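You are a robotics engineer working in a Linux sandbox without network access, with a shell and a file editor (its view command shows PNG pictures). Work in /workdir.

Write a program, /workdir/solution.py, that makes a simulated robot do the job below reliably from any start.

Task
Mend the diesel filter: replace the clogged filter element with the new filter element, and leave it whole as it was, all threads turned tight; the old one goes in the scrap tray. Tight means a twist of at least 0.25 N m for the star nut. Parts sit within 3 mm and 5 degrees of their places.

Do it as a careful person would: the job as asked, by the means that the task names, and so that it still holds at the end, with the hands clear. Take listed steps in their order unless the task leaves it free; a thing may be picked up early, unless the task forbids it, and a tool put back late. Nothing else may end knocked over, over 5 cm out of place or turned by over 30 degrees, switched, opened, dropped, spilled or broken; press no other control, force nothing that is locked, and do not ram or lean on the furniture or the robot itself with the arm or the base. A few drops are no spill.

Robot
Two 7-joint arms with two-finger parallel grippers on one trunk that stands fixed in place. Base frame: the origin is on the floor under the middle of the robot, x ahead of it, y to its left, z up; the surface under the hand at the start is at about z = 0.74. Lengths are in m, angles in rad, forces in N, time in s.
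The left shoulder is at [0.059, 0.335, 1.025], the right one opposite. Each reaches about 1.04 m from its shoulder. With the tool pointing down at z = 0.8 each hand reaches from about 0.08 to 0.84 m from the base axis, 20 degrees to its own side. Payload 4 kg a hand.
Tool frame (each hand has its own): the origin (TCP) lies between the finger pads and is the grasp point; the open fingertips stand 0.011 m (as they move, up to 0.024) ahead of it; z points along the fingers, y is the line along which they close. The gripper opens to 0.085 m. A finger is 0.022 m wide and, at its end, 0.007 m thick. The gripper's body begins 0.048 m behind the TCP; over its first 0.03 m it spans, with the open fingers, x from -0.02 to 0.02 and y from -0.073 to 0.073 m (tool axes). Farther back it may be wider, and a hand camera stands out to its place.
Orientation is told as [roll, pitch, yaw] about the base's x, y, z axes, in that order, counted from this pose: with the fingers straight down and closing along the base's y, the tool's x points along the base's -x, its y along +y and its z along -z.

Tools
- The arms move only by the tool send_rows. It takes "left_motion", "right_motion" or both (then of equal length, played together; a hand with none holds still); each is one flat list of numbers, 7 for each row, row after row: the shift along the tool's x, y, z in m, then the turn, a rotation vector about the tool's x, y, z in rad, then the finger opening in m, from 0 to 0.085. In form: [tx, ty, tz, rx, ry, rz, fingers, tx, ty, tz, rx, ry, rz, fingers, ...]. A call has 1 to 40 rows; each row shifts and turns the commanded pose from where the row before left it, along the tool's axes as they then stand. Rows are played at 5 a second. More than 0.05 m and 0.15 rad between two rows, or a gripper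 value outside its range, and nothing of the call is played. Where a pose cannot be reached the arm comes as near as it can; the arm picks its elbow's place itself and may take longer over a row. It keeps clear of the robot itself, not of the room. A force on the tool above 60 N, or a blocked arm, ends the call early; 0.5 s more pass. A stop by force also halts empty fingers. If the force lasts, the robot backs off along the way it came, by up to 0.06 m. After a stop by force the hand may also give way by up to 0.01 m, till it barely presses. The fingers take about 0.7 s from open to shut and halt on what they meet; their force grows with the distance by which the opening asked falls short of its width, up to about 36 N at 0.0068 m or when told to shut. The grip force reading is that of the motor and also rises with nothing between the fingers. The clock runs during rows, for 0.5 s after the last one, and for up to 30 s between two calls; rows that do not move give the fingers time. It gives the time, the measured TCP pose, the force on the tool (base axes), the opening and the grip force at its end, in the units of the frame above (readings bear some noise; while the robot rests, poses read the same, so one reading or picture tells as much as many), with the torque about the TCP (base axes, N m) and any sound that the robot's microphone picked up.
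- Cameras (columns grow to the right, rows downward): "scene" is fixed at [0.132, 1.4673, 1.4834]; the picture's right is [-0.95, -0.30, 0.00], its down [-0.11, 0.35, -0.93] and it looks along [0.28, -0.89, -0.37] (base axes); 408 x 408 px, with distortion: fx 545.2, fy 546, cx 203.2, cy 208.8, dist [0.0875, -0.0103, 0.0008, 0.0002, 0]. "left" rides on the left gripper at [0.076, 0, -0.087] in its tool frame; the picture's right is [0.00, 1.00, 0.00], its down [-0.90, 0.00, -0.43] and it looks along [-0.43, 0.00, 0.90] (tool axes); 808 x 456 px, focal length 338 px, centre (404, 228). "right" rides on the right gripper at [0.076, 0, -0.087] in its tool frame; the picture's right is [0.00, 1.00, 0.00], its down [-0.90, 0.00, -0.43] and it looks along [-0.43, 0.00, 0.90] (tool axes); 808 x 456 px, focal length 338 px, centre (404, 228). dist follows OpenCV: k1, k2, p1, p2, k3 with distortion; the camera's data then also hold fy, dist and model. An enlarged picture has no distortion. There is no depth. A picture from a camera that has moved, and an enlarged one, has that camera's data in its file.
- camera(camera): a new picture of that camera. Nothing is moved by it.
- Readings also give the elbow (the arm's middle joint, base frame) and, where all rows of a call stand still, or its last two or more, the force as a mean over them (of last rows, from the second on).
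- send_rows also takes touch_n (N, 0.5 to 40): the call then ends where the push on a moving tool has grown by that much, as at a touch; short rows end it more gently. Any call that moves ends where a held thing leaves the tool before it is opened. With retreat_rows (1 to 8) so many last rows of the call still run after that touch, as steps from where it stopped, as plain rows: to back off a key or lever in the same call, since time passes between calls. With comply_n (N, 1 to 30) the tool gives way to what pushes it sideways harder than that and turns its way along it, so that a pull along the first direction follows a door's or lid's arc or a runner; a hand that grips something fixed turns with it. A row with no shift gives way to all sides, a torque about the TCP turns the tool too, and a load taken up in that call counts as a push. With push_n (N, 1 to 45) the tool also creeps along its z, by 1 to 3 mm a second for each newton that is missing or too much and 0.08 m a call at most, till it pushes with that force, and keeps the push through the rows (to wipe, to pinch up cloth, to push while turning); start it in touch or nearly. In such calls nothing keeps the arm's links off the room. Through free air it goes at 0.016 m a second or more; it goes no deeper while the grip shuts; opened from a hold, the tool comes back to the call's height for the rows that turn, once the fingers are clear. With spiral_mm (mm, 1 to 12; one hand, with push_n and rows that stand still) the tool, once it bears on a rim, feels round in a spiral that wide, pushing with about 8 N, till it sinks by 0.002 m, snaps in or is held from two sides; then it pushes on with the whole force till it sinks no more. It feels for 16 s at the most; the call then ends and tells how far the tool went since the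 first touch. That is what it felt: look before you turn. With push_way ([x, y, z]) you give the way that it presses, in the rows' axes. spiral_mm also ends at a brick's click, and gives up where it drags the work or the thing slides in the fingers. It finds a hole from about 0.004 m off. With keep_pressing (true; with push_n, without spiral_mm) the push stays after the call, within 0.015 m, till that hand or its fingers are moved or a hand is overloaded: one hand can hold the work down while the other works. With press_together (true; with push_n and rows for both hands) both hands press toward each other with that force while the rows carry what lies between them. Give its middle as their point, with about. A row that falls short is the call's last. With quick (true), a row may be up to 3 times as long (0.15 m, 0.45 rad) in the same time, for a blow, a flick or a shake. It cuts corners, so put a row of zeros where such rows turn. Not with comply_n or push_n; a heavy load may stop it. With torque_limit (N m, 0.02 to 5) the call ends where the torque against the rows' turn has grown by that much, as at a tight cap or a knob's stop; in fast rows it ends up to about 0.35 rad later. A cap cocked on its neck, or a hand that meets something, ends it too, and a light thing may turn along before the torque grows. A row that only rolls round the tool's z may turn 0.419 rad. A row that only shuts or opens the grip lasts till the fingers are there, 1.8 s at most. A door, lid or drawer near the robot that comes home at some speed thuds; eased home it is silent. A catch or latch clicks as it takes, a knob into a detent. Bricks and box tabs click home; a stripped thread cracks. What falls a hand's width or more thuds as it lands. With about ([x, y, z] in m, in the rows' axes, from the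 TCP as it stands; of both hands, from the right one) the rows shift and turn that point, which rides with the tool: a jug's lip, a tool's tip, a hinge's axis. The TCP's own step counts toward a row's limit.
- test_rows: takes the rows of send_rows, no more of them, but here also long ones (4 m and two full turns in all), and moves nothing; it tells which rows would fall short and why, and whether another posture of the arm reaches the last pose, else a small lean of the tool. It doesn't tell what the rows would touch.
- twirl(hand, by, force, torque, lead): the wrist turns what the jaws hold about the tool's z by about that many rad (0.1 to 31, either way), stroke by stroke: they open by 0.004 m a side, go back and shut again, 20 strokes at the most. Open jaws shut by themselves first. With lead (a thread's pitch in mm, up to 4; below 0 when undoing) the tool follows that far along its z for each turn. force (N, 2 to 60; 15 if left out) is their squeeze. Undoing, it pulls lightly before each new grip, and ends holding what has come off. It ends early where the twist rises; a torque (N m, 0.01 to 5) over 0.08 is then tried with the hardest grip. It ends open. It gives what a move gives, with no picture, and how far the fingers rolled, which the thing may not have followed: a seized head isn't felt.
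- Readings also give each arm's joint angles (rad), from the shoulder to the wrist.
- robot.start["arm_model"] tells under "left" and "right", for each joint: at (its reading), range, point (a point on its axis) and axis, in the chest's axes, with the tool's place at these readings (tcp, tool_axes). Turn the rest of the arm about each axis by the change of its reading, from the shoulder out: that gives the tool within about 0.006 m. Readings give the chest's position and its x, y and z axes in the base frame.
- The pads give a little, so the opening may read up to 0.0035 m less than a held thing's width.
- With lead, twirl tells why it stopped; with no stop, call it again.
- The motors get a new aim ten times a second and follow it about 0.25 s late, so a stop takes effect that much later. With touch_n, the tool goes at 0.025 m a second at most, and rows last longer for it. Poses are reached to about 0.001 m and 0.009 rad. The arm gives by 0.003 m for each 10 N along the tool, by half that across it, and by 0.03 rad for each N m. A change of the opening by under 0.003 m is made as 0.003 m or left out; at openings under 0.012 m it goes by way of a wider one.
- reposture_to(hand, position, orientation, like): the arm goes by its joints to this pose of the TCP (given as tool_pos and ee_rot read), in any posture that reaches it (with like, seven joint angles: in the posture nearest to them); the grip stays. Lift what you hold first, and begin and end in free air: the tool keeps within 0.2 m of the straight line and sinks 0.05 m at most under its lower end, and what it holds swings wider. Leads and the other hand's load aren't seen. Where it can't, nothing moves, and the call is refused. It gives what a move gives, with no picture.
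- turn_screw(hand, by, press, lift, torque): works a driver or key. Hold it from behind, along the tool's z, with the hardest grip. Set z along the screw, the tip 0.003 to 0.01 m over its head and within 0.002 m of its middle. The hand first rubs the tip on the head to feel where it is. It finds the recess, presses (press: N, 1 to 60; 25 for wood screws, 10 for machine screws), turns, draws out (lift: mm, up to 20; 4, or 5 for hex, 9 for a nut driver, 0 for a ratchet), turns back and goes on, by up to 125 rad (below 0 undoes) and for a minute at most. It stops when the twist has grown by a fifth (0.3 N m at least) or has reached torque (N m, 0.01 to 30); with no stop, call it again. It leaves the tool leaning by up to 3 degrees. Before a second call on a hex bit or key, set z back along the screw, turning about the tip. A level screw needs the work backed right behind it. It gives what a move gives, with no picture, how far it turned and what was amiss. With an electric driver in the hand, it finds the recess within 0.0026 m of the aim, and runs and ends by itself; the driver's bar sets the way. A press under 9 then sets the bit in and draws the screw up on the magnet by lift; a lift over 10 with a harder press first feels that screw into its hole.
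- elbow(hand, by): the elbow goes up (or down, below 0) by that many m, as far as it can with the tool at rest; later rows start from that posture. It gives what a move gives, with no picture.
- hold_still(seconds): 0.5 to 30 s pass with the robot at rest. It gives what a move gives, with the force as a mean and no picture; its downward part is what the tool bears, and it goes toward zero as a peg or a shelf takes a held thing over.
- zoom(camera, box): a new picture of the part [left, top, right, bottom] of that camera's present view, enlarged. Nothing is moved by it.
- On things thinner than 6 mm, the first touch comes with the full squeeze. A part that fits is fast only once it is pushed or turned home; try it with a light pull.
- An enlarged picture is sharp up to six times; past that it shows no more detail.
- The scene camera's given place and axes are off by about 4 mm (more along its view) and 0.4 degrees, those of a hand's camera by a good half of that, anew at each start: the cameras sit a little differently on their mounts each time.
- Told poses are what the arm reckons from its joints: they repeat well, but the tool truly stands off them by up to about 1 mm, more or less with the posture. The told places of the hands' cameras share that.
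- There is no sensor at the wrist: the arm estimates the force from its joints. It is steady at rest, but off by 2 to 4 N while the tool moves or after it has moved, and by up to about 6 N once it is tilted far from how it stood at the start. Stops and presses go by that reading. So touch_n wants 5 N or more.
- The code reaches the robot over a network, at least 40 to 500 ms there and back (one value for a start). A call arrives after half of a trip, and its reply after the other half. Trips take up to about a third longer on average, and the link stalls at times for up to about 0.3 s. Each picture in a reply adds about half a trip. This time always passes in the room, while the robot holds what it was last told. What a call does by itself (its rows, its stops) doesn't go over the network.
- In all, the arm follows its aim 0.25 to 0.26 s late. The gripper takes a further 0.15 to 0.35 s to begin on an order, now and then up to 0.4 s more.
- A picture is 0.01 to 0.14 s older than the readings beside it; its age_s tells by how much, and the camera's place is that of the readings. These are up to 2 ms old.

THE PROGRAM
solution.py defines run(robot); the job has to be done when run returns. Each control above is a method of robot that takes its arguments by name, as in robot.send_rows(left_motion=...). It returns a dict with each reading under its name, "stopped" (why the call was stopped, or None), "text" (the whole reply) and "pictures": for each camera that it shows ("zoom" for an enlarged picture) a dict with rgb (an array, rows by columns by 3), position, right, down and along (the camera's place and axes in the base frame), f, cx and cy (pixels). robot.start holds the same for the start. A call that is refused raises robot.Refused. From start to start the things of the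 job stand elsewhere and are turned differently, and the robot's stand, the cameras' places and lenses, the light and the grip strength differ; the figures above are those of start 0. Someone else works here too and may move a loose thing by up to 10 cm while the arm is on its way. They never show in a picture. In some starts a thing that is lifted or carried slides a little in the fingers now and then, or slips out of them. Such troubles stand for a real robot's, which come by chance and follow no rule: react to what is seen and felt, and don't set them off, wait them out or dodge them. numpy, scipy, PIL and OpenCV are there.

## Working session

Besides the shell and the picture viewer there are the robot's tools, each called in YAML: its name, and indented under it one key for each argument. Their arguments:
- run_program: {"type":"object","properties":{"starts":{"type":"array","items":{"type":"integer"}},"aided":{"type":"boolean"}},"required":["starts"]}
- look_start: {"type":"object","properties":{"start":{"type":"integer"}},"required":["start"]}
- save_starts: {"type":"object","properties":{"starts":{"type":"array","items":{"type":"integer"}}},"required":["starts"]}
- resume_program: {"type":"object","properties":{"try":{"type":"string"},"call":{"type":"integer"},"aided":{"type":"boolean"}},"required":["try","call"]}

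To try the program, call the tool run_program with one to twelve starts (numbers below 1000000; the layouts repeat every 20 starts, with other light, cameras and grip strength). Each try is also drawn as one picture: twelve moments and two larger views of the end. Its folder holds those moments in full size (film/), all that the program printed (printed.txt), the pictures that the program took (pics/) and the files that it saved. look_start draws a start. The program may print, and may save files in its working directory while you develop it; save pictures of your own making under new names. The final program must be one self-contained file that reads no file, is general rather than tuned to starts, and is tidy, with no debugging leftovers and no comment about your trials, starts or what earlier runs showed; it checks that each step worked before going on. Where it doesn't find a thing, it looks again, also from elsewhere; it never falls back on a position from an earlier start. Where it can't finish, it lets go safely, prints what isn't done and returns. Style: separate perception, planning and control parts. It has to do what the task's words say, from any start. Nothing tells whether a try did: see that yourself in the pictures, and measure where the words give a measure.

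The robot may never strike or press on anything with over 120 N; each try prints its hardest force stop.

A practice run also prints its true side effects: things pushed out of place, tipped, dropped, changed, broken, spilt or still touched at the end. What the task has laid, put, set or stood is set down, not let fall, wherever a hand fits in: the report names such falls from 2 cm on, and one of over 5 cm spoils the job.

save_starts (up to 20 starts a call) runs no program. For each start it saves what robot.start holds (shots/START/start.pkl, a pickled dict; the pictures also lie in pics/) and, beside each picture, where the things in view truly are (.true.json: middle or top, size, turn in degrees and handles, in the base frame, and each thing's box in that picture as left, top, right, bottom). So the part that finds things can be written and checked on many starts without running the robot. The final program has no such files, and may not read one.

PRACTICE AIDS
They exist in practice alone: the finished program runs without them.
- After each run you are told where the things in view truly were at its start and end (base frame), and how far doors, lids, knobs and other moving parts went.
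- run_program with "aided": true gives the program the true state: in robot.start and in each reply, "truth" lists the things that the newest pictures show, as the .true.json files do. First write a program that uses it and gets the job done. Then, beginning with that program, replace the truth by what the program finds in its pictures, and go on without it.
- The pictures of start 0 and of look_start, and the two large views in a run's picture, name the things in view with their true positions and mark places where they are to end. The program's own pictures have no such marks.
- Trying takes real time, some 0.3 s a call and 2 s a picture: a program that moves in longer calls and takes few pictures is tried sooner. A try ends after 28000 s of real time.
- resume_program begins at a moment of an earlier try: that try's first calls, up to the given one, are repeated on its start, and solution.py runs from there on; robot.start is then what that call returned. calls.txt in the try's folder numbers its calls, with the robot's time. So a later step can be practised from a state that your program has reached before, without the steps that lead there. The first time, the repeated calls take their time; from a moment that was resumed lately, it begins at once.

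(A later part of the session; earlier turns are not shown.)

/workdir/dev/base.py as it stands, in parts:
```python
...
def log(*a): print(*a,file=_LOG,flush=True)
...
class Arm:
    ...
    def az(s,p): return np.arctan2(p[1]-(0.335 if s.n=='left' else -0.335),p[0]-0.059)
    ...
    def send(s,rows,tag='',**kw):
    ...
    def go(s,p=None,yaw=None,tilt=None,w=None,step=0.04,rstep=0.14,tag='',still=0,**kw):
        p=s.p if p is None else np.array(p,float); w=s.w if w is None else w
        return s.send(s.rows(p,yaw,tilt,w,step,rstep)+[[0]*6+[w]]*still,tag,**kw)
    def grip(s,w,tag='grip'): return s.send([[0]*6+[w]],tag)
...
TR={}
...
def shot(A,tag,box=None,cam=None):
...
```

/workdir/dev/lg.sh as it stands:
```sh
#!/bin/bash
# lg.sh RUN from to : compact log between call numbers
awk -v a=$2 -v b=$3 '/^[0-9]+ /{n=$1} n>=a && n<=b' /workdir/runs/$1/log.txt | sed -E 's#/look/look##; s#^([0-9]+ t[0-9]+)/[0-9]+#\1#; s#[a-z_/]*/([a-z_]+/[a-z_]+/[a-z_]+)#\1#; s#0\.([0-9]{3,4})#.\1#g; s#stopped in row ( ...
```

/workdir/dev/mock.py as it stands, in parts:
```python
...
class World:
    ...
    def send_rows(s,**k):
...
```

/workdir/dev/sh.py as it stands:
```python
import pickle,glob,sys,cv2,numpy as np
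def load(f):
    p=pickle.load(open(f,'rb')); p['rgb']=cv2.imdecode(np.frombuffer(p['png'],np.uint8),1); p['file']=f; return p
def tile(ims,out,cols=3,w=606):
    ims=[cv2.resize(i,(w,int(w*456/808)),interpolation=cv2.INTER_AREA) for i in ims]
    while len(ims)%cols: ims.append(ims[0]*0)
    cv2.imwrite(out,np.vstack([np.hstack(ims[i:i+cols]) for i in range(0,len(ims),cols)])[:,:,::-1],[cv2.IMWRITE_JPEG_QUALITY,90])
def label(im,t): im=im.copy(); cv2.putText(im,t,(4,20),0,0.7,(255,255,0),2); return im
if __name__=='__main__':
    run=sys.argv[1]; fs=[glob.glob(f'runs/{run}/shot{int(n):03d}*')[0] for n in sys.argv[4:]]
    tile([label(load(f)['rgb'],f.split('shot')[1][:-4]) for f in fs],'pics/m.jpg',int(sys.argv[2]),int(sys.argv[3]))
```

```bash
cd /workdir; grep -E "^(339|34[0-9]|35[0-6]) " runs/012_start18/log.txt | sed -E 's/.* r //' | cut -c1-120; dev/lg.sh 012_start4 76 92 170 | grep -v "settle/move\|set_fingers\|locate_held\|^[0-9]* zoom"; echo ...; dev/lg.sh 012_start4 154 166 170 | grep -v "settle/move\|set_fingers\|locate_held\|^[0-9]* zoom"; echo ...;  dev/lg.sh 012_start4 236 270 170 | grep -v "set_fingers\|locate_held\|^[0-9]* zoom"
```

```text
0.007 0.003 2.419 F -0.6 -3.4 6.8 Mz 0.7 w 0.0396 j7 0.689
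0.009 0.004 2.412 F -0.8 -3.2 8.7 Mz 0.16 w 0.0396 j7 0.696
0.009 0.004 2.410 F 0.6 -3.0 4.9 Mz 0.56 w 0.0396 j7 0.698
0.009 0.003 2.408 F 0.0 -2.9 8.5 Mz 0.11 w 0.0396 j7 0.7
0.009 0.003 2.408 F 0.4 -2.8 7.8 Mz 0.07 w 0.0396 j7 0.7
0.009 0.003 2.408 F 0.9 -2.6 7.6 Mz 0.07 w 0.0396 j7 0.7
0.009 0.004 2.372 F 1.2 -2.8 4.9 Mz 0.62 w 0.0396 j7 0.731
0.009 0.005 2.367 F 0.2 -3.1 4.8 Mz 0.62 w 0.04 j7 0.738
0.010 0.005 2.363 F -1.5 -3.4 7.3 Mz 0.3 w 0.04 j7 0.74
0.010 0.005 2.362 F -0.2 -3.4 8.3 Mz 0.01 w 0.04 j7 0.742
0.010 0.005 2.362 F 0.3 -3.4 5.8 Mz 0.47 w 0.04 j7 0.742
0.010 0.005 2.362 F 0.0 -3.0 8.7 Mz 0.0 w 0.04 j7 0.744
0.008 0.001 2.323 F -1.3 -2.9 6.8 Mz 0.82 w 0.04 j7 0.775
0.009 0.002 2.314 F 1.4 -2.6 3.7 Mz 0.73 w 0.04 j7 0.782
0.010 0.002 2.311 F 1.2 -2.6 3.6 Mz 0.72 w 0.04 j7 0.785
0.010 0.002 2.309 F 1.3 -2.1 3.7 Mz 0.56 w 0.04 j7 0.787
0.010 0.002 2.309 F 0.7 -1.9 6.1 Mz 0.33 w 0.04 j7 0.787
0.010 0.002 2.309 F 0.4 -1.9 5.8 Mz 0.12 w 0.04 j7 0.789
76 t194 unscrew/turn_nut/roll 39  p .6350 .0190 .9443 r -1.297 F -0.6 -2.1 -0.4 Mz -0.07 w .0397 j7 -2.447
77 t196 pick/unscrew/feel 5 {'touch_n': 5.0} p .6359 .0202 .9503 r -1.298 F 0.8 0.3 -2.4 Mz -0.06 w .0397 j7 -2.44
78 t197 pick/draw_off_stud/feel 1 {'touch_n': 12.0} p .6355 .0203 .9543 r -1.300 F 0.5 -0.5 -1.9 Mz -0.14 w .0397 j7 -2.436
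79 t198 carry/travel/move 1  p .6355 .0205 .9594 r -1.300 F -0.7 -0.2 -1.5 Mz -0.16 w .0397 j7 -2.435
80 t202 carry/travel/move 19  p .4625 .0245 .9589 r 2.938 F 0.6 -0.5 0.0 Mz 0.02 w .0232 j7 -.869 heard: thud STOP16 the held thing left the tool
>>> Trying again: the part slipped out of the fingers.
82 t205 regroup/wait hold_still {'seconds': 1.0} p .4624 .0243 .9593 r 2.938 F -0.1 0.0 -0.7 Mz -0.05 w .0853 j7 -.867
83 t206 regroup/rise_to/move 1  p .4625 .0245 .9697 r 2.939 F -0.4 -0.1 -1.3 Mz 0.15 w .0853 j7 -.859
84 t210 tour/travel/move 16  p .4631 .0232 1.0299 r .983 F 1.2 0.1 -1.1 Mz 0.0 w .0853 j7 .918
85 camera #14 regroup/search
  T star nut .345 -.041 .727 177.0 46
  locate star nut 0.9s .6417 -.0282 .7391 yaw -6.1 lean 0.0 moved 179.0 -51.3 -0.9 m 0.41 err 296.7 12.8 12.1
  locate star nut 0.9s .6331 -.0284 .7520 yaw -9.7 lean 0.0 moved 170.4 -51.6 0.0 m 0.48 err 288.1 12.6 25.0
86 t215 hover_over/travel/move 13  p .6356 .0212 .9788 r 2.644 F -0.8 0.0 -0.4 Mz -0.05 w .0853 j7 -.229
  locate dome 0.2s .6363 .0204 .8207 yaw -0.0 lean 0.0 moved 0.6 -0.4 -0.3 m 0.72 err 0.3 0.4 -0.3
89 t218 pick/lower_round/move 2  p .6360 .0208 .9631 r 2.644 F 0.0 0.6 -0.4 Mz -0.05 w .0532 j7 -.248
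90 t221 lower_round/lower_to/feel 12 {'touch_n': 6.0} p .6359 .0204 .9172 r 2.644 F 0.1 0.2 1.4 Mz -0.06 w .0532 j7 -.298
  locate dome 0.1s .6362 .0204 .8207 yaw -0.0 lean 0.0 moved -0.1 0.0 -0.1 m 0.68 err 0.2 0.4 -0.3
...
154 t331 hover_over/travel/move 27  p .5822 .2222 .9708 r 2.930 F -0.8 -0.4 -1.0 Mz 0.02 w .078 j7 -.548
155 t332 hover_over/travel/move 4  p .5829 .2224 .8968 r 2.929 F -0.6 -0.1 -1.2 Mz -0.07 w .078 j7 -.607
  locate new element 0.2s .5808 .2234 .7517 yaw -0.0 lean 0.0 moved -0.5 0.5 0.9 m 0.92 err 0.8 0.4 -0.3
157 t333 pick/lower_round/move 1  p .5818 .2230 .8829 r 2.929 F 0.0 -0.6 0.8 Mz -0.12 w .078 j7 -.628
158 t336 lower_round/lower_to/feel 12 {'touch_n': 6.0} p .5821 .2225 .8451 r 2.929 F -1.7 -1.6 1.0 Mz -0.03 w .0783 j7 -.654 STOP12 touch
159 t338 lower_round/lower_to/feel 3 {'touch_n': 6.0} p .5824 .2232 .8445 r -.012 .002 2.932 F -1.4 -1.0 0.8 Mz 0.01 w .0783 j7 -0.66 STOP3 touch
>>> Trying again: the fingers met something on the way to the new element.
161 t340 regroup/wait hold_still {'seconds': 1.0} p .5826 .2232 .8438 r 2.932 F -0.8 1.0 -0.3 Mz -0.1 w .0853 j7 -.653
162 t342 regroup/rise_to/move 3  p .5817 .2227 .9248 r 2.932 F 0.2 2.0 -0.6 Mz -0.16 w .0853 j7 -.585
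163 t342 hover_over/travel/move 2  p .5820 .2230 .8963 r 2.932 F -1.6 0.5 -0.6 Mz -0.08 w .0853 j7 -.604
  T new element .581 .282 .752 8.0 0
  locate new element 0.1s NONE near .5808 .2234 .7517 
166 camera #31 pick/hover_over/sight
  locate new element 0.3s .5818 .2824 .7514 yaw -0.0 lean 0.0 moved 1.1 59.0 11.4 m 0.91 err 0.8 0.4 -0.6
  locate new element 0.1s .5819 .2823 .7516 yaw -0.0 lean 0.0 moved 1.2 58.9 -0.4 m 0.91 err 0.9 0.3 -0.4
...
  T dome .595 .043 .923 -93.0 0
  locate filter bowl 0.4s .6366 .0205 .7523 yaw -0.1 lean 0.0 moved 0.5 -0.0 -0.0 m 0.66 err 0.6 0.5 0.3
  T dome .595 .042 .923 -93.0 0
  locate dome 0.1s .5959 .0429 .9228 yaw 0.2 lean 0.1 moved 0.1 0.6 -1.4 m 0.74 err 0.9 0.9 -0.2
  locate dome 0.0s .5958 .0429 .9228 yaw 0.2 lean 0.1 moved -0.0 0.0 -0.0 m 0.73 err 0.8 0.9 -0.2
238 t440 carry/travel/move 1  p .5959 .0416 1.0234 r 2.644 F -2.1 0.5 -0.9 Mz -0.22 w .0321 j7 -.351
239 t441 carry/travel/move 3  p .6365 .0191 1.0233 r 2.644 F -1.4 0.9 -3.1 Mz 0.09 w .0321 j7 -.168
240 t446 start_on_stud/lower_to/feel 19 {'touch_n': 6.0} p .6360 .0199 .9481 r 2.644 F -0.2 1.0 -1.4 Mz -0.06 w .0321 j7 -.307
241 t447 start_on_stud/settle/move 2  p .6359 .0195 .9492 r 2.644 F 0.8 1.2 -2.8 Mz -0.07 w .0321 j7 -.307
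242 t448 start_on_stud/settle/move 2  p .6358 .0195 .9491 r 2.644 F 0.9 1.2 -2.8 Mz -0.07 w .0321 j7 -.307
243 t449 start_on_stud/settle/move 2  p .6370 .0201 .9492 r 2.644 F -0.3 -0.1 -1.9 Mz -0.09 w .0321 j7 -.304
244 t450 start_on_stud/settle/move 2  p .6370 .0201 .9493 r 2.644 F -0.3 -0.1 -1.8 Mz -0.09 w .0321 j7 -.304
245 t452 put_on/start_on_stud/feel 8 {'touch_n': 5.0} p .6369 .0197 .9357 r 2.644 F -0.4 1.8 -0.4 Mz 0.0 w .0321 j7 -.318
246 t453 put_on/lower_to/feel 5 {'touch_n': 6.0} p .6367 .0195 .9292 r 2.644 F -1.1 0.1 -1.7 Mz -0.06 w .0321 j7 -.323 STOP4 touch
247 t454 put_on/lower_to/feel 4 {'touch_n': 6.0} p .6368 .0196 .9297 r 2.644 F -0.7 0.0 -1.7 Mz -0.09 w .0321 j7 -.321 STOP3 touch
>>> Trying again: the dome stuck on the stud.
248 t456 regroup/rise_to/move 4  p .6369 .0195 1.0232 r 2.644 F -1.5 -0.7 -3.8 Mz -0.05 w .0321 j7 -.157
249 t457 bring_over_stud/travel/move 3  p .5964 .0405 1.0234 r 2.643 F 0.0 0.4 -1.9 Mz -0.07 w .0321 j7 -.347
  T dome .595 .042 .924 -93.0 1
  locate filter bowl 0.4s .6365 .0205 .7523 yaw -0.0 lean 0.0 moved -0.1 0.0 -0.0 m 0.68 err 0.5 0.5 0.3
  T dome .595 .042 .923 -93.0 1
  locate dome 0.1s .5953 .0427 .9244 yaw 0.0 lean 1.3 moved -1.3 1.4 -0.2 m 0.74 err 0.3 0.7 1.4
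252 t459 carry/travel/move 3  p .6351 .0195 1.0238 r -.002 .025 2.643 F -1.6 0.9 -3.5 Mz -0.08 w .0321 j7 -.213
253 t463 start_on_stud/lower_to/feel 19 {'touch_n': 6.0} p .6351 .0194 .9495 r .000 .023 2.643 F -1.1 0.2 -2.0 Mz -0.11 w .0321 j7 -0.33
254 t464 start_on_stud/settle/move 2  p .6351 .0193 .9499 r .000 .025 2.643 F -1.2 0.1 -2.1 Mz -0.11 w .0321 j7 -0.33
255 t465 start_on_stud/settle/move 2  p .6351 .0193 .9498 r .000 .025 2.643 F -1.2 0.2 -2.1 Mz -0.12 w .0321 j7 -0.33
256 t466 start_on_stud/settle/move 2  p .6359 .0200 .9492 r .000 .025 2.643 F -1.4 -0.4 -0.5 Mz -0.08 w .0321 j7 -.328
257 t468 put_on/start_on_stud/feel 8 {'touch_n': 5.0} p .6359 .0206 .9351 r .000 .023 2.643 F -0.2 -0.5 -0.9 Mz 0.21 w .0321 j7 -.342
258 t470 put_on/lower_to/feel 5 {'touch_n': 6.0} p .6359 .0196 .9193 r .000 .025 2.643 F -0.8 -1.2 2.8 Mz -0.04 w .0321 j7 -.356
260 t473 put_on/move 4  p .6356 .0195 .9670 r .000 .025 2.643 F -0.9 1.1 0.0 Mz 0.06 w .0532 j7 -0.3
  T dome .636 0.02 .821 -94.0 0
  locate dome 0.2s .6365 .0206 .8210 yaw -0.0 lean 0.0 moved 0.0 0.1 -0.3 m 0.72 err 0.5 0.6 -0.0
262 t474 hover_over/travel/move 1  p .6354 .0200 .9721 r .000 .025 2.643 F -1.0 1.1 -1.3 Mz -0.07 w .0532 j7 -.295
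263 t476 hover_over/travel/move 5  p .6219 -.0240 .9711 r -2.997 F -0.5 0.9 -0.8 Mz 0.03 w .0532 j7 -.932
264 t478 hover_over/travel/move 5  p .6291 -.0259 .9199 r -.033 .033 -2.982 F -0.4 1.1 -1.1 Mz 0.07 w .0556 j7 -.995 stops so far: 1, the hardest at 74 N STOP5 the force 
>>> Trying again: STOP5 the force on the tool passed its limit at 74 N ; the commanded pose is now the measured one.
266 t480 regroup/wait hold_still {'seconds': 1.0} p .6281 -.0285 .9211 r -.021 .031 -2.984 F -3.8 -1.0 -0.5 Mz -0.1 w .0853 j7 -.993 stops so far: 1, the hardest at 74 N
267 t481 regroup/rise_to/move 2  p .6280 -.0269 .9715 r -.021 .033 -2.986 F -2.5 -0.3 -0.5 Mz -0.18 w .0853 j7 -.923 stops so far: 1, the hardest at 74 N
268 t482 hover_over/travel/move 5  p .6288 -.0255 .9175 r -.056 .047 -2.971 F -6.7 -0.7 -4.2 Mz 0.34 w .0845 j7 -1.007 stops so far: 2, the hardest at 92 N STOP5 the forc
>>> Trying again: STOP5 the force on the tool passed its limit at 92 N ; the commanded pose is now the measured one.
269 t484 regroup/wait hold_still {'seconds': 1.0} p .6292 -.0262 .9206 r -.026 .042 -2.969 F -7.2 1.2 -1.4 Mz 0.05 w .0853 j7 -1.014 stops so far: 2, the hardest at 92 N
270 t485 regroup/rise_to/move 2  p .6311 -.0239 .9751 r -.026 .047 -2.974 F -0.6 0.1 -2.1 Mz -0.06 w .0853 j7 -.932 stops so far: 2, the hardest at 92 N
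```

View /workdir/runs/012_start4/film.png

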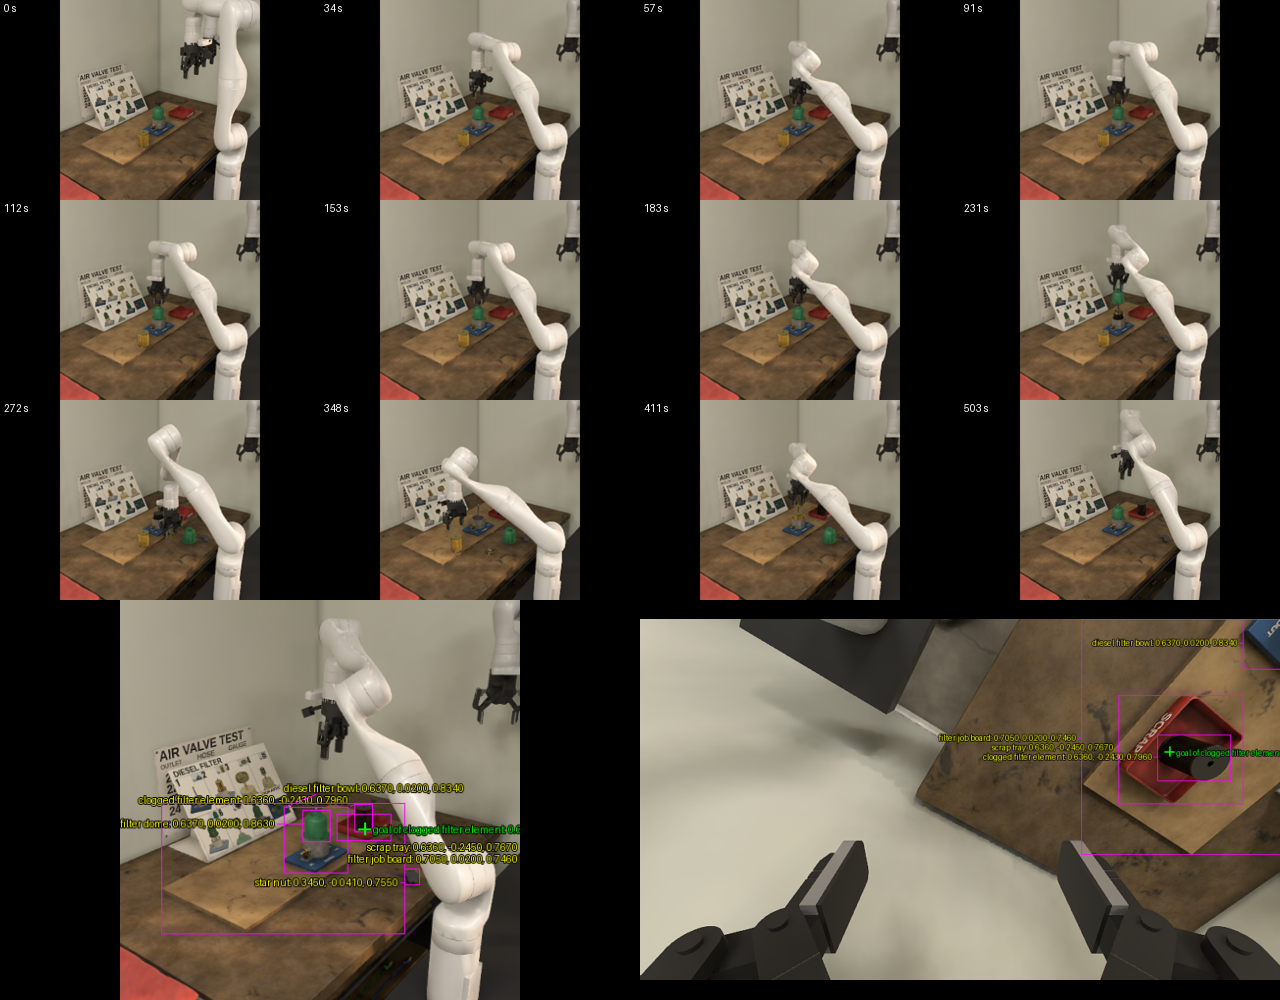

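```bash
cd /workdir
for r in 0 3 4 18; do tail -4 runs/012_start$r/log.txt | grep -o "^[0-9]* t[0-9]*/[0-9]*" | tail -1; done; awk '/^[0-9]+ /{n=$1} />>>/{print n,$0}' runs/012_start3/log.txt | cut -c1-100; grep "T filter bowl" runs/012_start3/log.txt | cut -c21- | tr '\n' ';'; echo; grep -c "torque grew" runs/012_start3/log.txt; grep -h "left the tool" runs/0{09,10,11}*/log.txt | cut -c1-150; grep -B3 "left the tool" runs/009_start4/log.txt | cut -c1-150;  grep -B3 "left the tool" runs/010_start3/log.txt | cut -c1-150
```

```text
368 t715/3004
673 t1078/5665
284 t503/1622
409 t847/3480
527 >>> Trying again: the star nut isn't between the fingers.
671 >>> Stopped: the star nut is tight before it is down on the dome. Not done: screw the star nut t
0.535 0.02 0.752 -90.0 0;0.534 0.02 0.752 -90.0 0;0.532 0.02 0.752 -89.0 0;0.53 0.02 0.752 -90.0 0;0.529 0.02 0.752 -90.0 0;0.528 0.02 0.752 -90.0 0;0.522 0.019 0.752 -167.0 0;0.523 0.021 0.752 -101.0 0;0.523 0.022 0.752 -128.0 0;
7
      ['stopped in row 4 (left hand): the held thing left the tool']
      ['stopped in row 2 (left hand): the held thing left the tool']
[at] 158.2/598 p 0.5342 0.0197 0.8792 e -0.8 -0.3 -0.8 r 0.002 0.005 0.318 F -0.5 0.2 0.4 Mz -0.01 w 0.0703 j7 2.356
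[grip] 160.1/609 p 0.5346 0.0194 0.8798 e -0.4 -0.6 -0.2 r 0.002 0.004 0.318 F -0.3 -0.1 0.4 Mz 0.0 w 0.0464 j7 2.356
[lift] 161.9/619 p 0.5349 0.0196 0.9496 e 0.0 0.0 0.0 r 0.002 0.004 0.318 F 0.1 0.3 -1.0 Mz -0.1 w 0.035 j7 2.335
      ['stopped in row 4 (left hand): the held thing left the tool']
```

```bash
cd /workdir; cat dev/base.py > solution.py; cat >> solution.py <<'EOF'
def job(robot):
    A=Arm(robot,'left'); w=.085
    A.go([.58,.07,1.0],A.az([.58,.07])+np.pi,0,still=2,tag='go')
    def t(tag,rows,**k):
        p0,R0_=A.pos,A.rot
        A.last=robot.send_rows(left_motion=[float(x) for r in rows for x in r],**k)
        log(tag,'d',np.round((A.pos-p0)@R0_*1e3,1),'r',np.round(Rot.from_matrix(R0_.T@A.rot).as_rotvec(),4),'t',A.last['time'],A.last['stopped'])
    log(A.last['text'])
    S=[[0]*6+[w]]
    for k in range(2):
        t('z .04x39',[[0,0,.00004,0,0,0,w]]*39+S)
        t('z .14x39',[[0,0,.00014,0,0,0,w]]*39+S)
        t('z .16x39',[[0,0,-.00016,0,0,0,w]]*39+S)
    t('x 1.04x39',[[.00104,0,0,0,0,0,w]]*39+S)
    t('x -1x39',[[-.001,0,0,0,0,0,w]]*39+S)
    t('rot .0004x39',[[0,0,0,0,0,.0004,w]]*39+S)
    t('rot .0014x39',[[0,0,0,0,0,.0014,w]]*39+S)
    t('roll .05 z .09 x39',[[0,0,.00009,0,0,.05,w]]*39+S)
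    t('roll -.05 z .04 x39',[[0,0,.00004,0,0,-.05,w]]*39+S)
    t('about roll .05 z .04 x39',[[0,0,.00004,0,0,.05,w]]*39+S,about=[0,.0013,0])
    t('about roll -.05 z .04 x39',[[0,0,.00004,0,0,-.05,w]]*39+S,about=[0,.0013,0])
    t('about roll .05 z .14 x39',[[0,0,.00014,0,0,.05,w]]*39+S,about=[0,.0013,0])
    t('about roll -.05 z -.14 x39',[[0,0,-.00014,0,0,-.05,w]]*39+S,about=[0,.0013,0])
    for a in (.4,):
        try:
            t('about fast z .4x5',[[0,0,.0004,0,0,a,w]]*5+S,about=[0,.0013,0])
            t('about fast z .4x5',[[0,0,.0004,0,0,-a,w]]*5+S,about=[0,.0013,0])
        except robot.Refused as e: log('refused',e)
        try:
            t('about fast z .09x5',[[0,0,.00009,0,0,a,w]]*5+S,about=[0,.0013,0])
            t('about fast z .09x5',[[0,0,.00009,0,0,-a,w]]*5+S,about=[0,.0013,0])
        except robot.Refused as e: log('refused',e)
    log(A.last['text'])
    for d in (.3,.3,.3,.3,.3,-.3,-.3,-.3,-.3,-.3,-.3): t(f'x {d}',[[d*1e-3,0,0,0,0,0,w]]+S)
    for i in range(6): t('wiggle z',[[0,0,-.004,0,0,0,w],[0,0,.004,0,0,0,w]]+S)
    for i in range(6): t('wiggle z +.3x',[[.0003,0,-.004,0,0,0,w],[0,0,.004,0,0,0,w]]+S)
    for i in range(3): t('still',S*10)
EOF
```

```text
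(no output)
```

run_program:
  starts: [0]
  aided: true

```text
start 0: the program ran to its end; ended at 188 s after 47 calls; force stops 0; side effects: none; picture: runs/013_start0/film.png
truly, at the start (base frame, m): new filter element middle [0.512, 0.211, 0.792], turned 2.0 degrees; filter dome middle [0.585, 0.07, 0.863], turned -90.0 degrees; star nut middle [0.585, 0.069, 0.918], turned -90.0 degrees; filter scrap top [0.585, -0.195, 0.756], turned -90.0 degrees; diesel filter bowl middle [0.585, 0.07, 0.834], turned -90.0 degrees; filter job board middle [0.655, 0.07, 0.746], turned -90.0 degrees
truly, at the end (base frame, m): new filter element middle [0.512, 0.211, 0.792], turned 2.0 degrees; filter dome middle [0.585, 0.07, 0.863], turned -90.0 degrees; star nut middle [0.585, 0.069, 0.918], turned -90.0 degrees; filter scrap top [0.585, -0.195, 0.756], turned -90.0 degrees; diesel filter bowl middle [0.585, 0.07, 0.834], turned -90.0 degrees; filter job board middle [0.655, 0.07, 0.746], turned -90.0 degrees; scrap tray middle [0.585, -0.195, 0.767], turned -90.0 degrees; diesel filter leaflet middle [0.935, 0.07, 0.873], turned -90.0 degrees
```

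```bash
cd /workdir; cat runs/013_start0/log.txt | cut -c1-200 | grep -v "^right\|^chest\|^left_"
```

```text
[go] 5.0/7 p 0.5799 0.0702 1.0001 e -0.1 0.2 0.1 r -0.002 0.0 2.669 F 0.3 -0.9 0.5 Mz 0.11 w 0.0851 j7 0.047
time: 5.0
left joints allow a turn about the tool's z of: [3.316, -3.491]
z .04x39 d [-0.1 -0.  -0.1] r [0. 0. 0.] t 13.7 None
z .14x39 d [ 0.3 -0.   4.1] r [0. 0. 0.] t 22.4 None
z .16x39 d [ 0.   0.1 -7.5] r [0. 0. 0.] t 31.0 None
z .04x39 d [0. 0. 0.] r [0. 0. 0.] t 39.7 None
z .14x39 d [-0.1 -0.2  4.3] r [0. 0. 0.] t 48.3 None
z .16x39 d [ 0.   0.1 -8.8] r [0. 0. 0.] t 57.0 None
x 1.04x39 d [38.6  0.   0.9] r [0. 0. 0.] t 65.7 None
x -1x39 d [-39.    0.3  -0.7] r [0. 0. 0.] t 74.4 None
rot .0004x39 d [0.  0.  0.2] r [0.    0.    0.009] t 83.0 None
rot .0014x39 d [ 0.1 -0.   0. ] r [0.     0.0001 0.053 ] t 91.7 None
roll .05 z .09 x39 d [-0.1 -0.1  3.9] r [-0.0052  0.0046  1.95  ] t 100.3 None
roll -.05 z .04 x39 d [-0.2 -0.1 -0.2] r [ 1.200e-03  1.200e-03 -1.946e+00] t 109.0 None
about roll .05 z .04 x39 d [1.3 2.1 0.1] r [ 0.0056 -0.0059  1.947 ] t 117.6 None
about roll -.05 z .04 x39 d [-1.4  1.7  0.2] r [-0.0085  0.0039 -1.946 ] t 126.3 None
about roll .05 z .14 x39 d [1.1 1.6 4.1] r [ 3.600e-03 -6.000e-04  1.946e+00] t 134.9 None
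about roll -.05 z -.14 x39 d [-1.2  1.2 -4.5] r [-2.300e-03 -1.400e-03 -1.948e+00] t 143.6 None
about fast z .4x5 d [0.2 1.7 3.2] r [1.300e-03 1.800e-03 2.007e+00] t 146.1 None
about fast z .4x5 d [-0.8  1.4  1.4] r [-2.000e-04  3.100e-03 -2.007e+00] t 148.4 None
about fast z .09x5 d [1.5 0.9 0.2] r [ 1.3e-03 -8.0e-03  2.0e+00] t 150.6 None
about fast z .09x5 d [-0.5  1.7  0.9] r [-1.400e-03  3.700e-03 -1.998e+00] t 152.9 None
time: 152.9
left joints allow a turn about the tool's z of: [3.142, -3.665]
x 0.3 d [-0.1 -0.5 -0.1] r [ 0.    -0.     0.001] t 154.0 None
x 0.3 d [ 0.4  0.3 -0. ] r [ 0.002 -0.002 -0.   ] t 155.1 None
x 0.3 d [-0.   0.  -0.4] r [-0.002  0.002  0.   ] t 156.1 None
x 0.3 d [ 0.  -0.   0.2] r [0. 0. 0.] t 157.2 None
x 0.3 d [ 1.5 -0.3 -0.1] r [0. 0. 0.] t 158.2 None
x -0.3 d [-0.   0.  -0.2] r [0. 0. 0.] t 159.3 None
x -0.3 d [-1.  -0.2  0.3] r [0. 0. 0.] t 160.4 None
x -0.3 d [ 0.1  0.2 -0.1] r [0. 0. 0.] t 161.4 None
x -0.3 d [-0.   0.  -0.1] r [0. 0. 0.] t 162.5 None
x -0.3 d [-0.8 -0.3 -0.1] r [0. 0. 0.] t 163.5 None
x -0.3 d [-0.5  0.9  0.2] r [0. 0. 0.] t 164.6 None
wiggle z d [ 0.5 -0.4  0.3] r [0. 0. 0.] t 165.8 None
wiggle z d [-0.2 -0.1 -0.7] r [0. 0. 0.] t 167.1 None
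wiggle z d [-0.2  0.2  0.4] r [0. 0. 0.] t 168.4 None
wiggle z d [-0.2  0.1  0.5] r [0. 0. 0.] t 169.6 None
wiggle z d [ 0.2 -0.5 -0.4] r [0. 0. 0.] t 170.9 None
wiggle z d [-0.2  0.2  0.1] r [0. 0. 0.] t 172.1 None
wiggle z +.3x d [-0.2  0.1 -0.3] r [0. 0. 0.] t 173.4 None
wiggle z +.3x d [0.7 0.  0.4] r [0. 0. 0.] t 174.6 None
wiggle z +.3x d [-0.2  0.  -0.3] r [0. 0. 0.] t 175.9 None
wiggle z +.3x d [ 1.  -0.5  0.1] r [0. 0. 0.] t 177.2 None
wiggle z +.3x d [0.6 0.7 0.3] r [-0.    -0.002 -0.   ] t 178.4 None
wiggle z +.3x d [-0.   0.  -0.3] r [0.    0.002 0.   ] t 179.7 None
still d [-0.1 -0.1 -0.1] r [0. 0. 0.] t 182.3 None
still d [0. 0. 0.] r [0. 0. 0.] t 185.0 None
still d [0. 0. 0.] r [0. 0. 0.] t 187.7 None
```

```bash
cd /workdir
dev/lg.sh 012_start3 330 673 150 | grep -v "settle/move\|set_fingers\|locate\|^[0-9]* zoom\|hold_still\|T clogged\|T dome\|T new" | awk '/tighten\/turn_nut\/roll/{printf "%s ", $(NF-4); next} {print}' | sed 's/ w .039[0-9]//; s/tighten\/turn_nut\///; s/screw_stroke\/turn_nut\///;s/{.torque_limit.: 0.3}//' | cut -c1-200; grep -B4 "left the tool" runs/009_start4/log.txt runs/011*/log.txt | cut -c1-170 | tail -12
```

```text
0.54 0.75 0.62 0.62 355 t701 screw_stroke/tighten/move 1  p .5221 .0157 .9427 r 1.988 F -1.6 -2.2 0.4 Mz 0.19 j7 0.92
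356 t702 roll 17  p .5221 .0174 .9428 r 1.971 F -1.7 2.2 -0.4 Mz -0.17 j7 0.93 STOP2 the torque gre
357 t703 move 1  p .5221 .0174 .9428 r 1.974 F -1.4 2.7 3.5 Mz -0.25 j7 .927
0.55 0.7 0.67 0.63 0.64 0.6 0.48 400 t750 screw_stroke/tighten/move 1  p .5218 .0167 .9405 r 1.639 F -1.5 2.4 0.8 Mz 0.12 w .041 j7 1.227
401 t751 roll 15  p .5217 .0159 .9405 r 1.633 F -1.9 0.0 0.4 Mz -0.12 w .0407 j7 1.229 STOP2 the torque gre
402 t752 move 1  p .5218 .0160 .9405 r 1.641 F -1.9 -1.8 2.1 Mz 0.03 w .0407 j7 1.225
0.63 0.62 0.67 0.56 0.58 433 t787 screw_stroke/tighten/move 1  p .5214 .0171 .9384 r 1.391 F 1.0 -0.8 -3.9 Mz 0.05 w .0414 j7 1.44
434 t788 roll 13  p .5223 .0172 .9386 r 1.159 F 0.6 1.4 0.2 Mz -0.41 w .0414 j7 1.655 STOP3 the torque grew
435 t789 move 1  p .5222 .0172 .9386 r 1.166 F 3.2 0.7 0.9 Mz -0.37 w .0414 j7 1.648
0.56 0.44 0.33 0.3 0.31 466 t824 screw_stroke/tighten/move 1  p .5216 .0172 .9355 r .915 F 0.3 -0.2 0.4 Mz -0.19 w .0407 j7 1.866
467 t826 roll 9  p .5220 .0175 .9358 r .787 F 0.9 -1.1 0.2 Mz -0.51 j7 1.984 STOP3 the torque grew 
468 t827 move 1  p .5219 .0176 .9357 r .793 F -1.3 -1.3 9.6 Mz -0.12 j7 1.981
0.61 0.49 0.38 0.63 0.56 0.42 0.72 0.67 0.63 523 t889 screw_stroke/tighten/move 1  p .5214 .0197 .9316 r .353 F 0.0 0.3 -2.4 Mz 0.1 w .041 j7 2.36
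524 t891 roll 5  p .5222 .0190 .9318 r -.225 F -3.1 0.2 -4.5 Mz 0.02 w .041 j7 2.869
526 t899 fasten/grip_nut/roll 13  p .5245 .0177 .9348 r -1.485 F -0.9 0.2 1.0 Mz -0.08 w .0616 j7 -1.599
  T star nut .523 .019 .906 -56.0 0
  T filter bowl .522 .019 .752 -167.0 0
>>> Trying again: the star nut isn't between the fingers.
530 t903 regroup/rise_to/move 2  p .5246 .0182 .9696 r -1.487 F -1.1 0.6 -0.1 Mz -0.2 w .0851 j7 -1.632
531 t904 hover_over/travel/move 2  p .5202 .0181 .9788 r -1.487 F 0.0 0.8 -0.8 Mz -0.1 w .0851 j7 -1.637
534 t908 hover_over/travel/move 3  p .5230 .0192 .9790 r -1.283 F -1.5 -0.2 0.4 Mz -0.12 w .0623 j7 -1.826
536 t909 grip_nut/lower_round/move 1  p .5229 .0193 .9793 r -1.283 F -1.4 -0.4 0.4 Mz -0.13 w .0623 j7 -1.824
537 t912 lower_round/lower_to/feel 12 {'touch_n': 6.0} p .5222 .0201 .9348 r -1.283 F -1.5 0.7 1.5 Mz 0.03 w .0623 j7 -1.787
543 t919 roll 39  p .5217 .0172 .9351 r -1.306 F -2.0 0.2 2.4 Mz -0.43 j7 -1.77 STOP2 the torque gr
544 t920 move 1  p .5218 .0172 .9351 r -1.302 F -3.8 0.5 2.2 Mz -0.12 j7 -1.772
0.36 0.43 0.78 0.34 0.43 0.35 0.3 587 t968 screw_stroke/tighten/move 1  p .5240 .0199 .9333 r -1.628 F 3.2 1.5 -0.5 Mz 0.17 j7 -1.459
588 t976 roll 38  p .5228 .0214 .9340 r -.211 F -2.0 0.3 0.0 Mz 0.4 j7 2.913
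590 t983 fasten/grip_nut/roll 13  p .5231 .0184 .9352 r -1.473 F -0.7 0.3 -0.8 Mz -0.11 w .0623 j7 -1.6
  T star nut .523 .021 .906 8.0 0
  T filter bowl .523 .021 .752 -101.0 0
595 t989 roll 39  p .5230 .0214 .9368 r -1.450 F 1.8 1.5 -0.7 Mz -0.52 j7 -1.621 STOP2 the torque g
596 t990 move 1  p .5230 .0214 .9368 r -1.447 F 0.9 1.6 2.7 Mz -0.43 j7 -1.623
0.6 0.66 0.65 0.78 0.49 0.38 0.75 0.54 0.56 0.46 0.59 0.68 670 t1074 fasten/move 5  p .5234 .0209 .9796 r -2.042 F 0.0 0.5 -0.6 Mz -0.05 w .0612 j7 -1.105
  T star nut .524 .021 .906 -24.0 0
  T filter bowl .523 .022 .752 -128.0 0
>>> Stopped: the star nut is tight before it is down on the dome. Not done: screw the star nut tight; check that the clogged element is still in the t
673 t1078 withdraw/move 5  p .5232 .0208 1.1008 r -2.044 F -1.2 0.6 -0.2 Mz -0.11 w .0851 j7 -1.25
mount -0.6 -1.1 -2.7 -1.7 0.9 3.4
runs/011_start4/log.txt-[above] 73.5/201 p 0.6853 0.271 0.8918 e 0.3 0.0 -0.2 r 0.0 -0.005 0.7 F 0.3 1.0 -0.2 Mz -0.09 w 0.0848 j7 2.37
runs/011_start4/log.txt-[at] 76.6/208 p 0.6846 0.2715 0.8312 e -0.4 0.5 -0.8 r 0.002 -0.004 0.7 F 0.2 -1.4 0.6 Mz -0.01 w 0.0848 j7 2.368
runs/011_start4/log.txt-[grip] 78.5/220 p 0.6848 0.2709 0.8319 e -0.2 -0.1 -0.1 r 0.002 -0.004 0.7 F 0.8 0.8 0.7 Mz -0.16 w 0.0556 j7 2.367
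runs/011_start4/log.txt-[lift1] 79.7/226 p 0.685 0.2709 0.86 e 0.0 0.0 0.0 r 0.002 -0.004 0.701 F -1.3 -1.2 -0.2 Mz 0.1 w 0.0448 j7 2.363
runs/011_start4/log.txt:      ['stopped in row 2 (left hand): the held thing left the tool']
```

```bash
cd /workdir; cat > dev/e8.py <<'EOF'
# drop experiment; resume from 012_start18 call 131
import os
def job(robot):
    rng=np.random.default_rng(int.from_bytes(os.urandom(4),'little'))
    A=Arm(robot,'left'); A.w=.085; A.grip(.085)
    F=np.array([.585,.07,0])
    spots={'pressure plate':(.326,-.07,.763),'star nut':(.366,.069,.770),'filter dome':(.427,.229,.838),'new filter element':(.589,.23,.837)}
    names=list(spots); rng.shuffle(names)
    ends={'pressure plate':(.40,-.12),'star nut':(.45,.04),'filter dome':(.42,.33),'new filter element':(.66,.30)}
    for n in names:
        s=np.array(spots[n]); yaw=A.az(s)+np.pi
        A.go([s[0],s[1],1.0],yaw,0,w=.08); shot(A,'pre')
        c=TR[n]
        if c[2]>3: continue
        s[:2]=c[0][:2]
        if n=='star nut': yaw=np.radians(c[1]+72-90); yaw+=np.round((A.az(s)+np.pi-yaw)/(np.pi/5))*np.pi/5
        A.go(s+[0,0,.04],yaw,0); A.go(s,step=.01); A.grip(0.)
        h=rng.choice([.17,.17,.17,.09]); a=rng.uniform(0,2*np.pi); d=np.array([np.cos(a),np.sin(a),0])
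        e=np.array([*ends[n],s[2]+h+.01])+[*rng.uniform(-.02,.02,2),0]
        if n=='new filter element' or n=='filter dome': pass
        A.go(s+[0,0,h+.01]); A.go(e-.05*d)
        v=rng.choice([.01,.025,.025])
        rows=A.rows(A.p+4*v*d,None,None,0.,step=v*1.001)
        for r in rows[1:]: r[6]=.085
        A.send(rows+[[0]*6+[.085]]*8,'drop'); log('DROP',n,h,v,e.round(3))
        A.go([A.p[0],A.p[1],1.03]); shot(A,'after')
    for p,t in (((.45,.1),-1.5),((.45,.1),1.5),((.45,.33),0),((.42,-.1),0),((.6,.25),1.5)):
        A.go([*p,1.03],A.az(p)+np.pi+t,0); shot(A,'tour')
    for n in names+['filter spring']:
        c=np.array(TR[n][0]); log('END',n,TR[n])
        if c[2]<.7 or not .3<np.hypot(c[0]-.059,c[1]-.335)<.68: continue
        z=.93 if np.linalg.norm((c-F)[:2])>.16 else .97
        A.go([A.p[0],A.p[1],1.0]); A.go([c[0],c[1],1.0],A.az(c)+np.pi+rng.uniform(-2,2),0); A.go([c[0],c[1],z]); shot(A,'near'); shot(A,'nearz',box=[222,150,586,355])
EOF
cat dev/base.py dev/e8.py > solution.py
```

```text
(no output)
```

resume_program:
  try: "012_start18"
  call: 131
  aided: true

```text
start 18: the program ran to its end; ended at 459 s after 71 calls; force stops 0; side effects: filter lid is still touched; picture: runs/014_start18/film.png
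truly, at the start (base frame, m): new filter element middle [0.589, 0.23, 0.792], turned 152.0 degrees; filter dome middle [0.585, 0.07, 0.863], turned -90.0 degrees; star nut middle [0.585, 0.069, 0.918], turned -90.0 degrees; filter scrap top [0.585, -0.195, 0.756], turned -90.0 degrees; diesel filter bowl middle [0.585, 0.07, 0.834], turned -90.0 degrees; filter job board middle [0.655, 0.07, 0.746], turned -90.0 degrees
truly, at the end (base frame, m): new filter element middle [0.593, 0.371, 0.78], turned -148.0 degrees; pressure plate middle [0.429, -0.082, 0.746], turned -119.0 degrees; filter spring middle [0.429, -0.081, 0.757], turned -119.0 degrees; filter dome middle [0.187, 0.142, 0.76], turned -70.0 degrees; star nut middle [0.577, 0.199, 0.764], turned -58.0 degrees; clogged filter element middle [0.585, 0.07, 0.818], turned -90.0 degrees; filter scrap top [0.585, -0.195, 0.756], turned -90.0 degrees; scrap tray middle [0.585, -0.195, 0.767], turned -90.0 degrees; diesel filter bowl middle [0.585, 0.07, 0.834], turned -90.0 degrees; filter job board middle [0.655, 0.07, 0.746], turned -90.0 degrees
```

```bash
cd /workdir; ls runs | tail -2; grep -E "DROP|END|Error|line" runs/014*/log.txt
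```

```text
013_start0
014_start18
DROP new filter element 0.17 0.025 [0.645 0.289 1.017]
DROP pressure plate 0.17 0.025 [ 0.41  -0.104  0.943]
DROP star nut 0.17 0.025 [0.439 0.058 0.95 ]
DROP filter dome 0.17 0.025 [0.409 0.327 1.018]
END new filter element ([0.593, 0.371, 0.78], -148.0, 90, [0.741, 0.819])
END pressure plate ([0.429, -0.082, 0.746], -119.0, 0, [0.74, 0.753])
END star nut ([0.577, 0.199, 0.764], -58.0, 180, [0.752, 0.777])
END filter dome ([0.184, 0.148, 0.762], -74.0, 46, [0.691, 0.833])
END filter spring ([0.429, -0.081, 0.757], -119.0, 0, [0.744, 0.77])
```

```bash
cd /workdir; ls runs/014_start18 | grep shot | tr '\n' ' '; python3 dev/sh.py 014_start18 3 600 9 10 11 13 15 17 19 21 18
```

```text
shot001_pre.pkl shot002_after.pkl shot003_pre.pkl shot004_after.pkl shot005_pre.pkl shot006_after.pkl shot007_pre.pkl shot008_after.pkl shot009_tour.pkl shot010_tour.pkl shot011_tour.pkl shot012_tour.pkl shot013_tour.pkl shot014_near.pkl shot015_nearz.pkl shot016_near.pkl shot017_nearz.pkl shot018_near.pkl shot019_nearz.pkl shot020_near.pkl shot021_nearz.pkl 
```

View /workdir/pics/m.jpg

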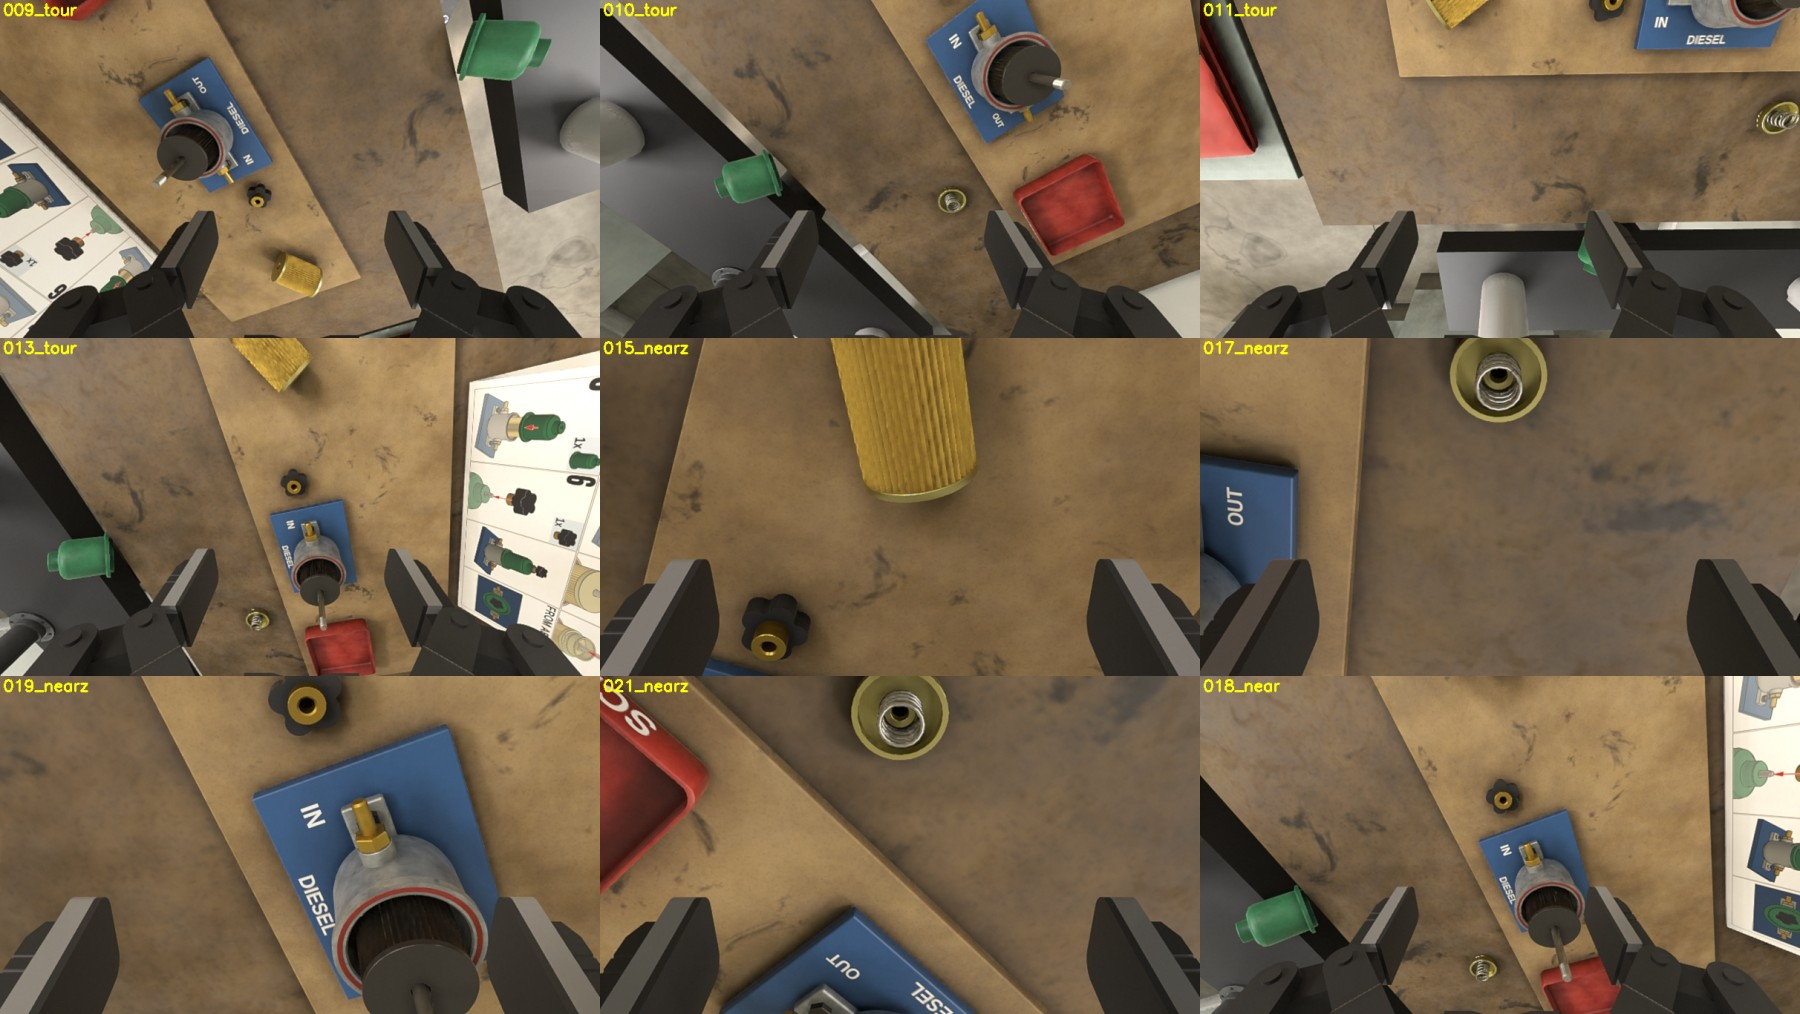

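```bash
cd /workdir
python3 - <<'EOF'
s=open('dev/e8.py').read()
s=s.replace("ends={'pressure plate':(.40,-.12),'star nut':(.45,.04),'filter dome':(.42,.33),'new filter element':(.66,.30)}","ends={n:(.585+r*np.cos(a),.07+r*np.sin(a)) for n,r,a in zip(names,rng.uniform(.03,.16,4),rng.uniform(1.2,3.6,4))}")
s=s.replace("h=rng.choice([.17,.17,.17,.09]); a=rng.uniform(0,2*np.pi); d=np.array([np.cos(a),np.sin(a),0])","h=.175; d=np.array([*ends[n],0])-F; d/=np.linalg.norm(d)")
s=s.replace("+[*rng.uniform(-.02,.02,2),0]","")
s=s.replace("if c[2]>3: continue","if c[2]>3 or np.linalg.norm(np.array(c[0][:2])-s[:2])>.03: continue")
s=s.replace("box=[222,150,586,355]","box=[222,40,586,245]")
open('dev/e8.py','w').write(s)
EOF
cat dev/base.py dev/e8.py > solution.py
```

```text
(no output)
```

resume_program:
  try: "012_start18"
  call: 131
  aided: true

```text
start 18: the program ran to its end; ended at 437 s after 66 calls; force stops 0; side effects: none; picture: runs/015_start18/film.png
truly, at the start (base frame, m): new filter element middle [0.589, 0.23, 0.792], turned 152.0 degrees; filter dome middle [0.585, 0.07, 0.863], turned -90.0 degrees; star nut middle [0.585, 0.069, 0.918], turned -90.0 degrees; filter scrap top [0.585, -0.195, 0.756], turned -90.0 degrees; diesel filter bowl middle [0.585, 0.07, 0.834], turned -90.0 degrees; filter job board middle [0.655, 0.07, 0.746], turned -90.0 degrees
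truly, at the end (base frame, m): new filter element middle [0.534, 0.124, 0.804], turned 159.0 degrees; pressure plate middle [0.46, 0.067, 0.746], turned -145.0 degrees; filter dome middle [0.327, 0.253, 0.777], turned -168.0 degrees; star nut middle [0.479, 0.117, 0.759], turned -32.0 degrees; clogged filter element middle [0.585, 0.07, 0.818], turned -90.0 degrees; filter scrap top [0.585, -0.195, 0.756], turned -90.0 degrees; diesel filter bowl middle [0.585, 0.07, 0.834], turned -90.0 degrees; filter job board middle [0.655, 0.07, 0.746], turned -90.0 degrees; scrap tray middle [0.585, -0.195, 0.767], turned -90.0 degrees
```

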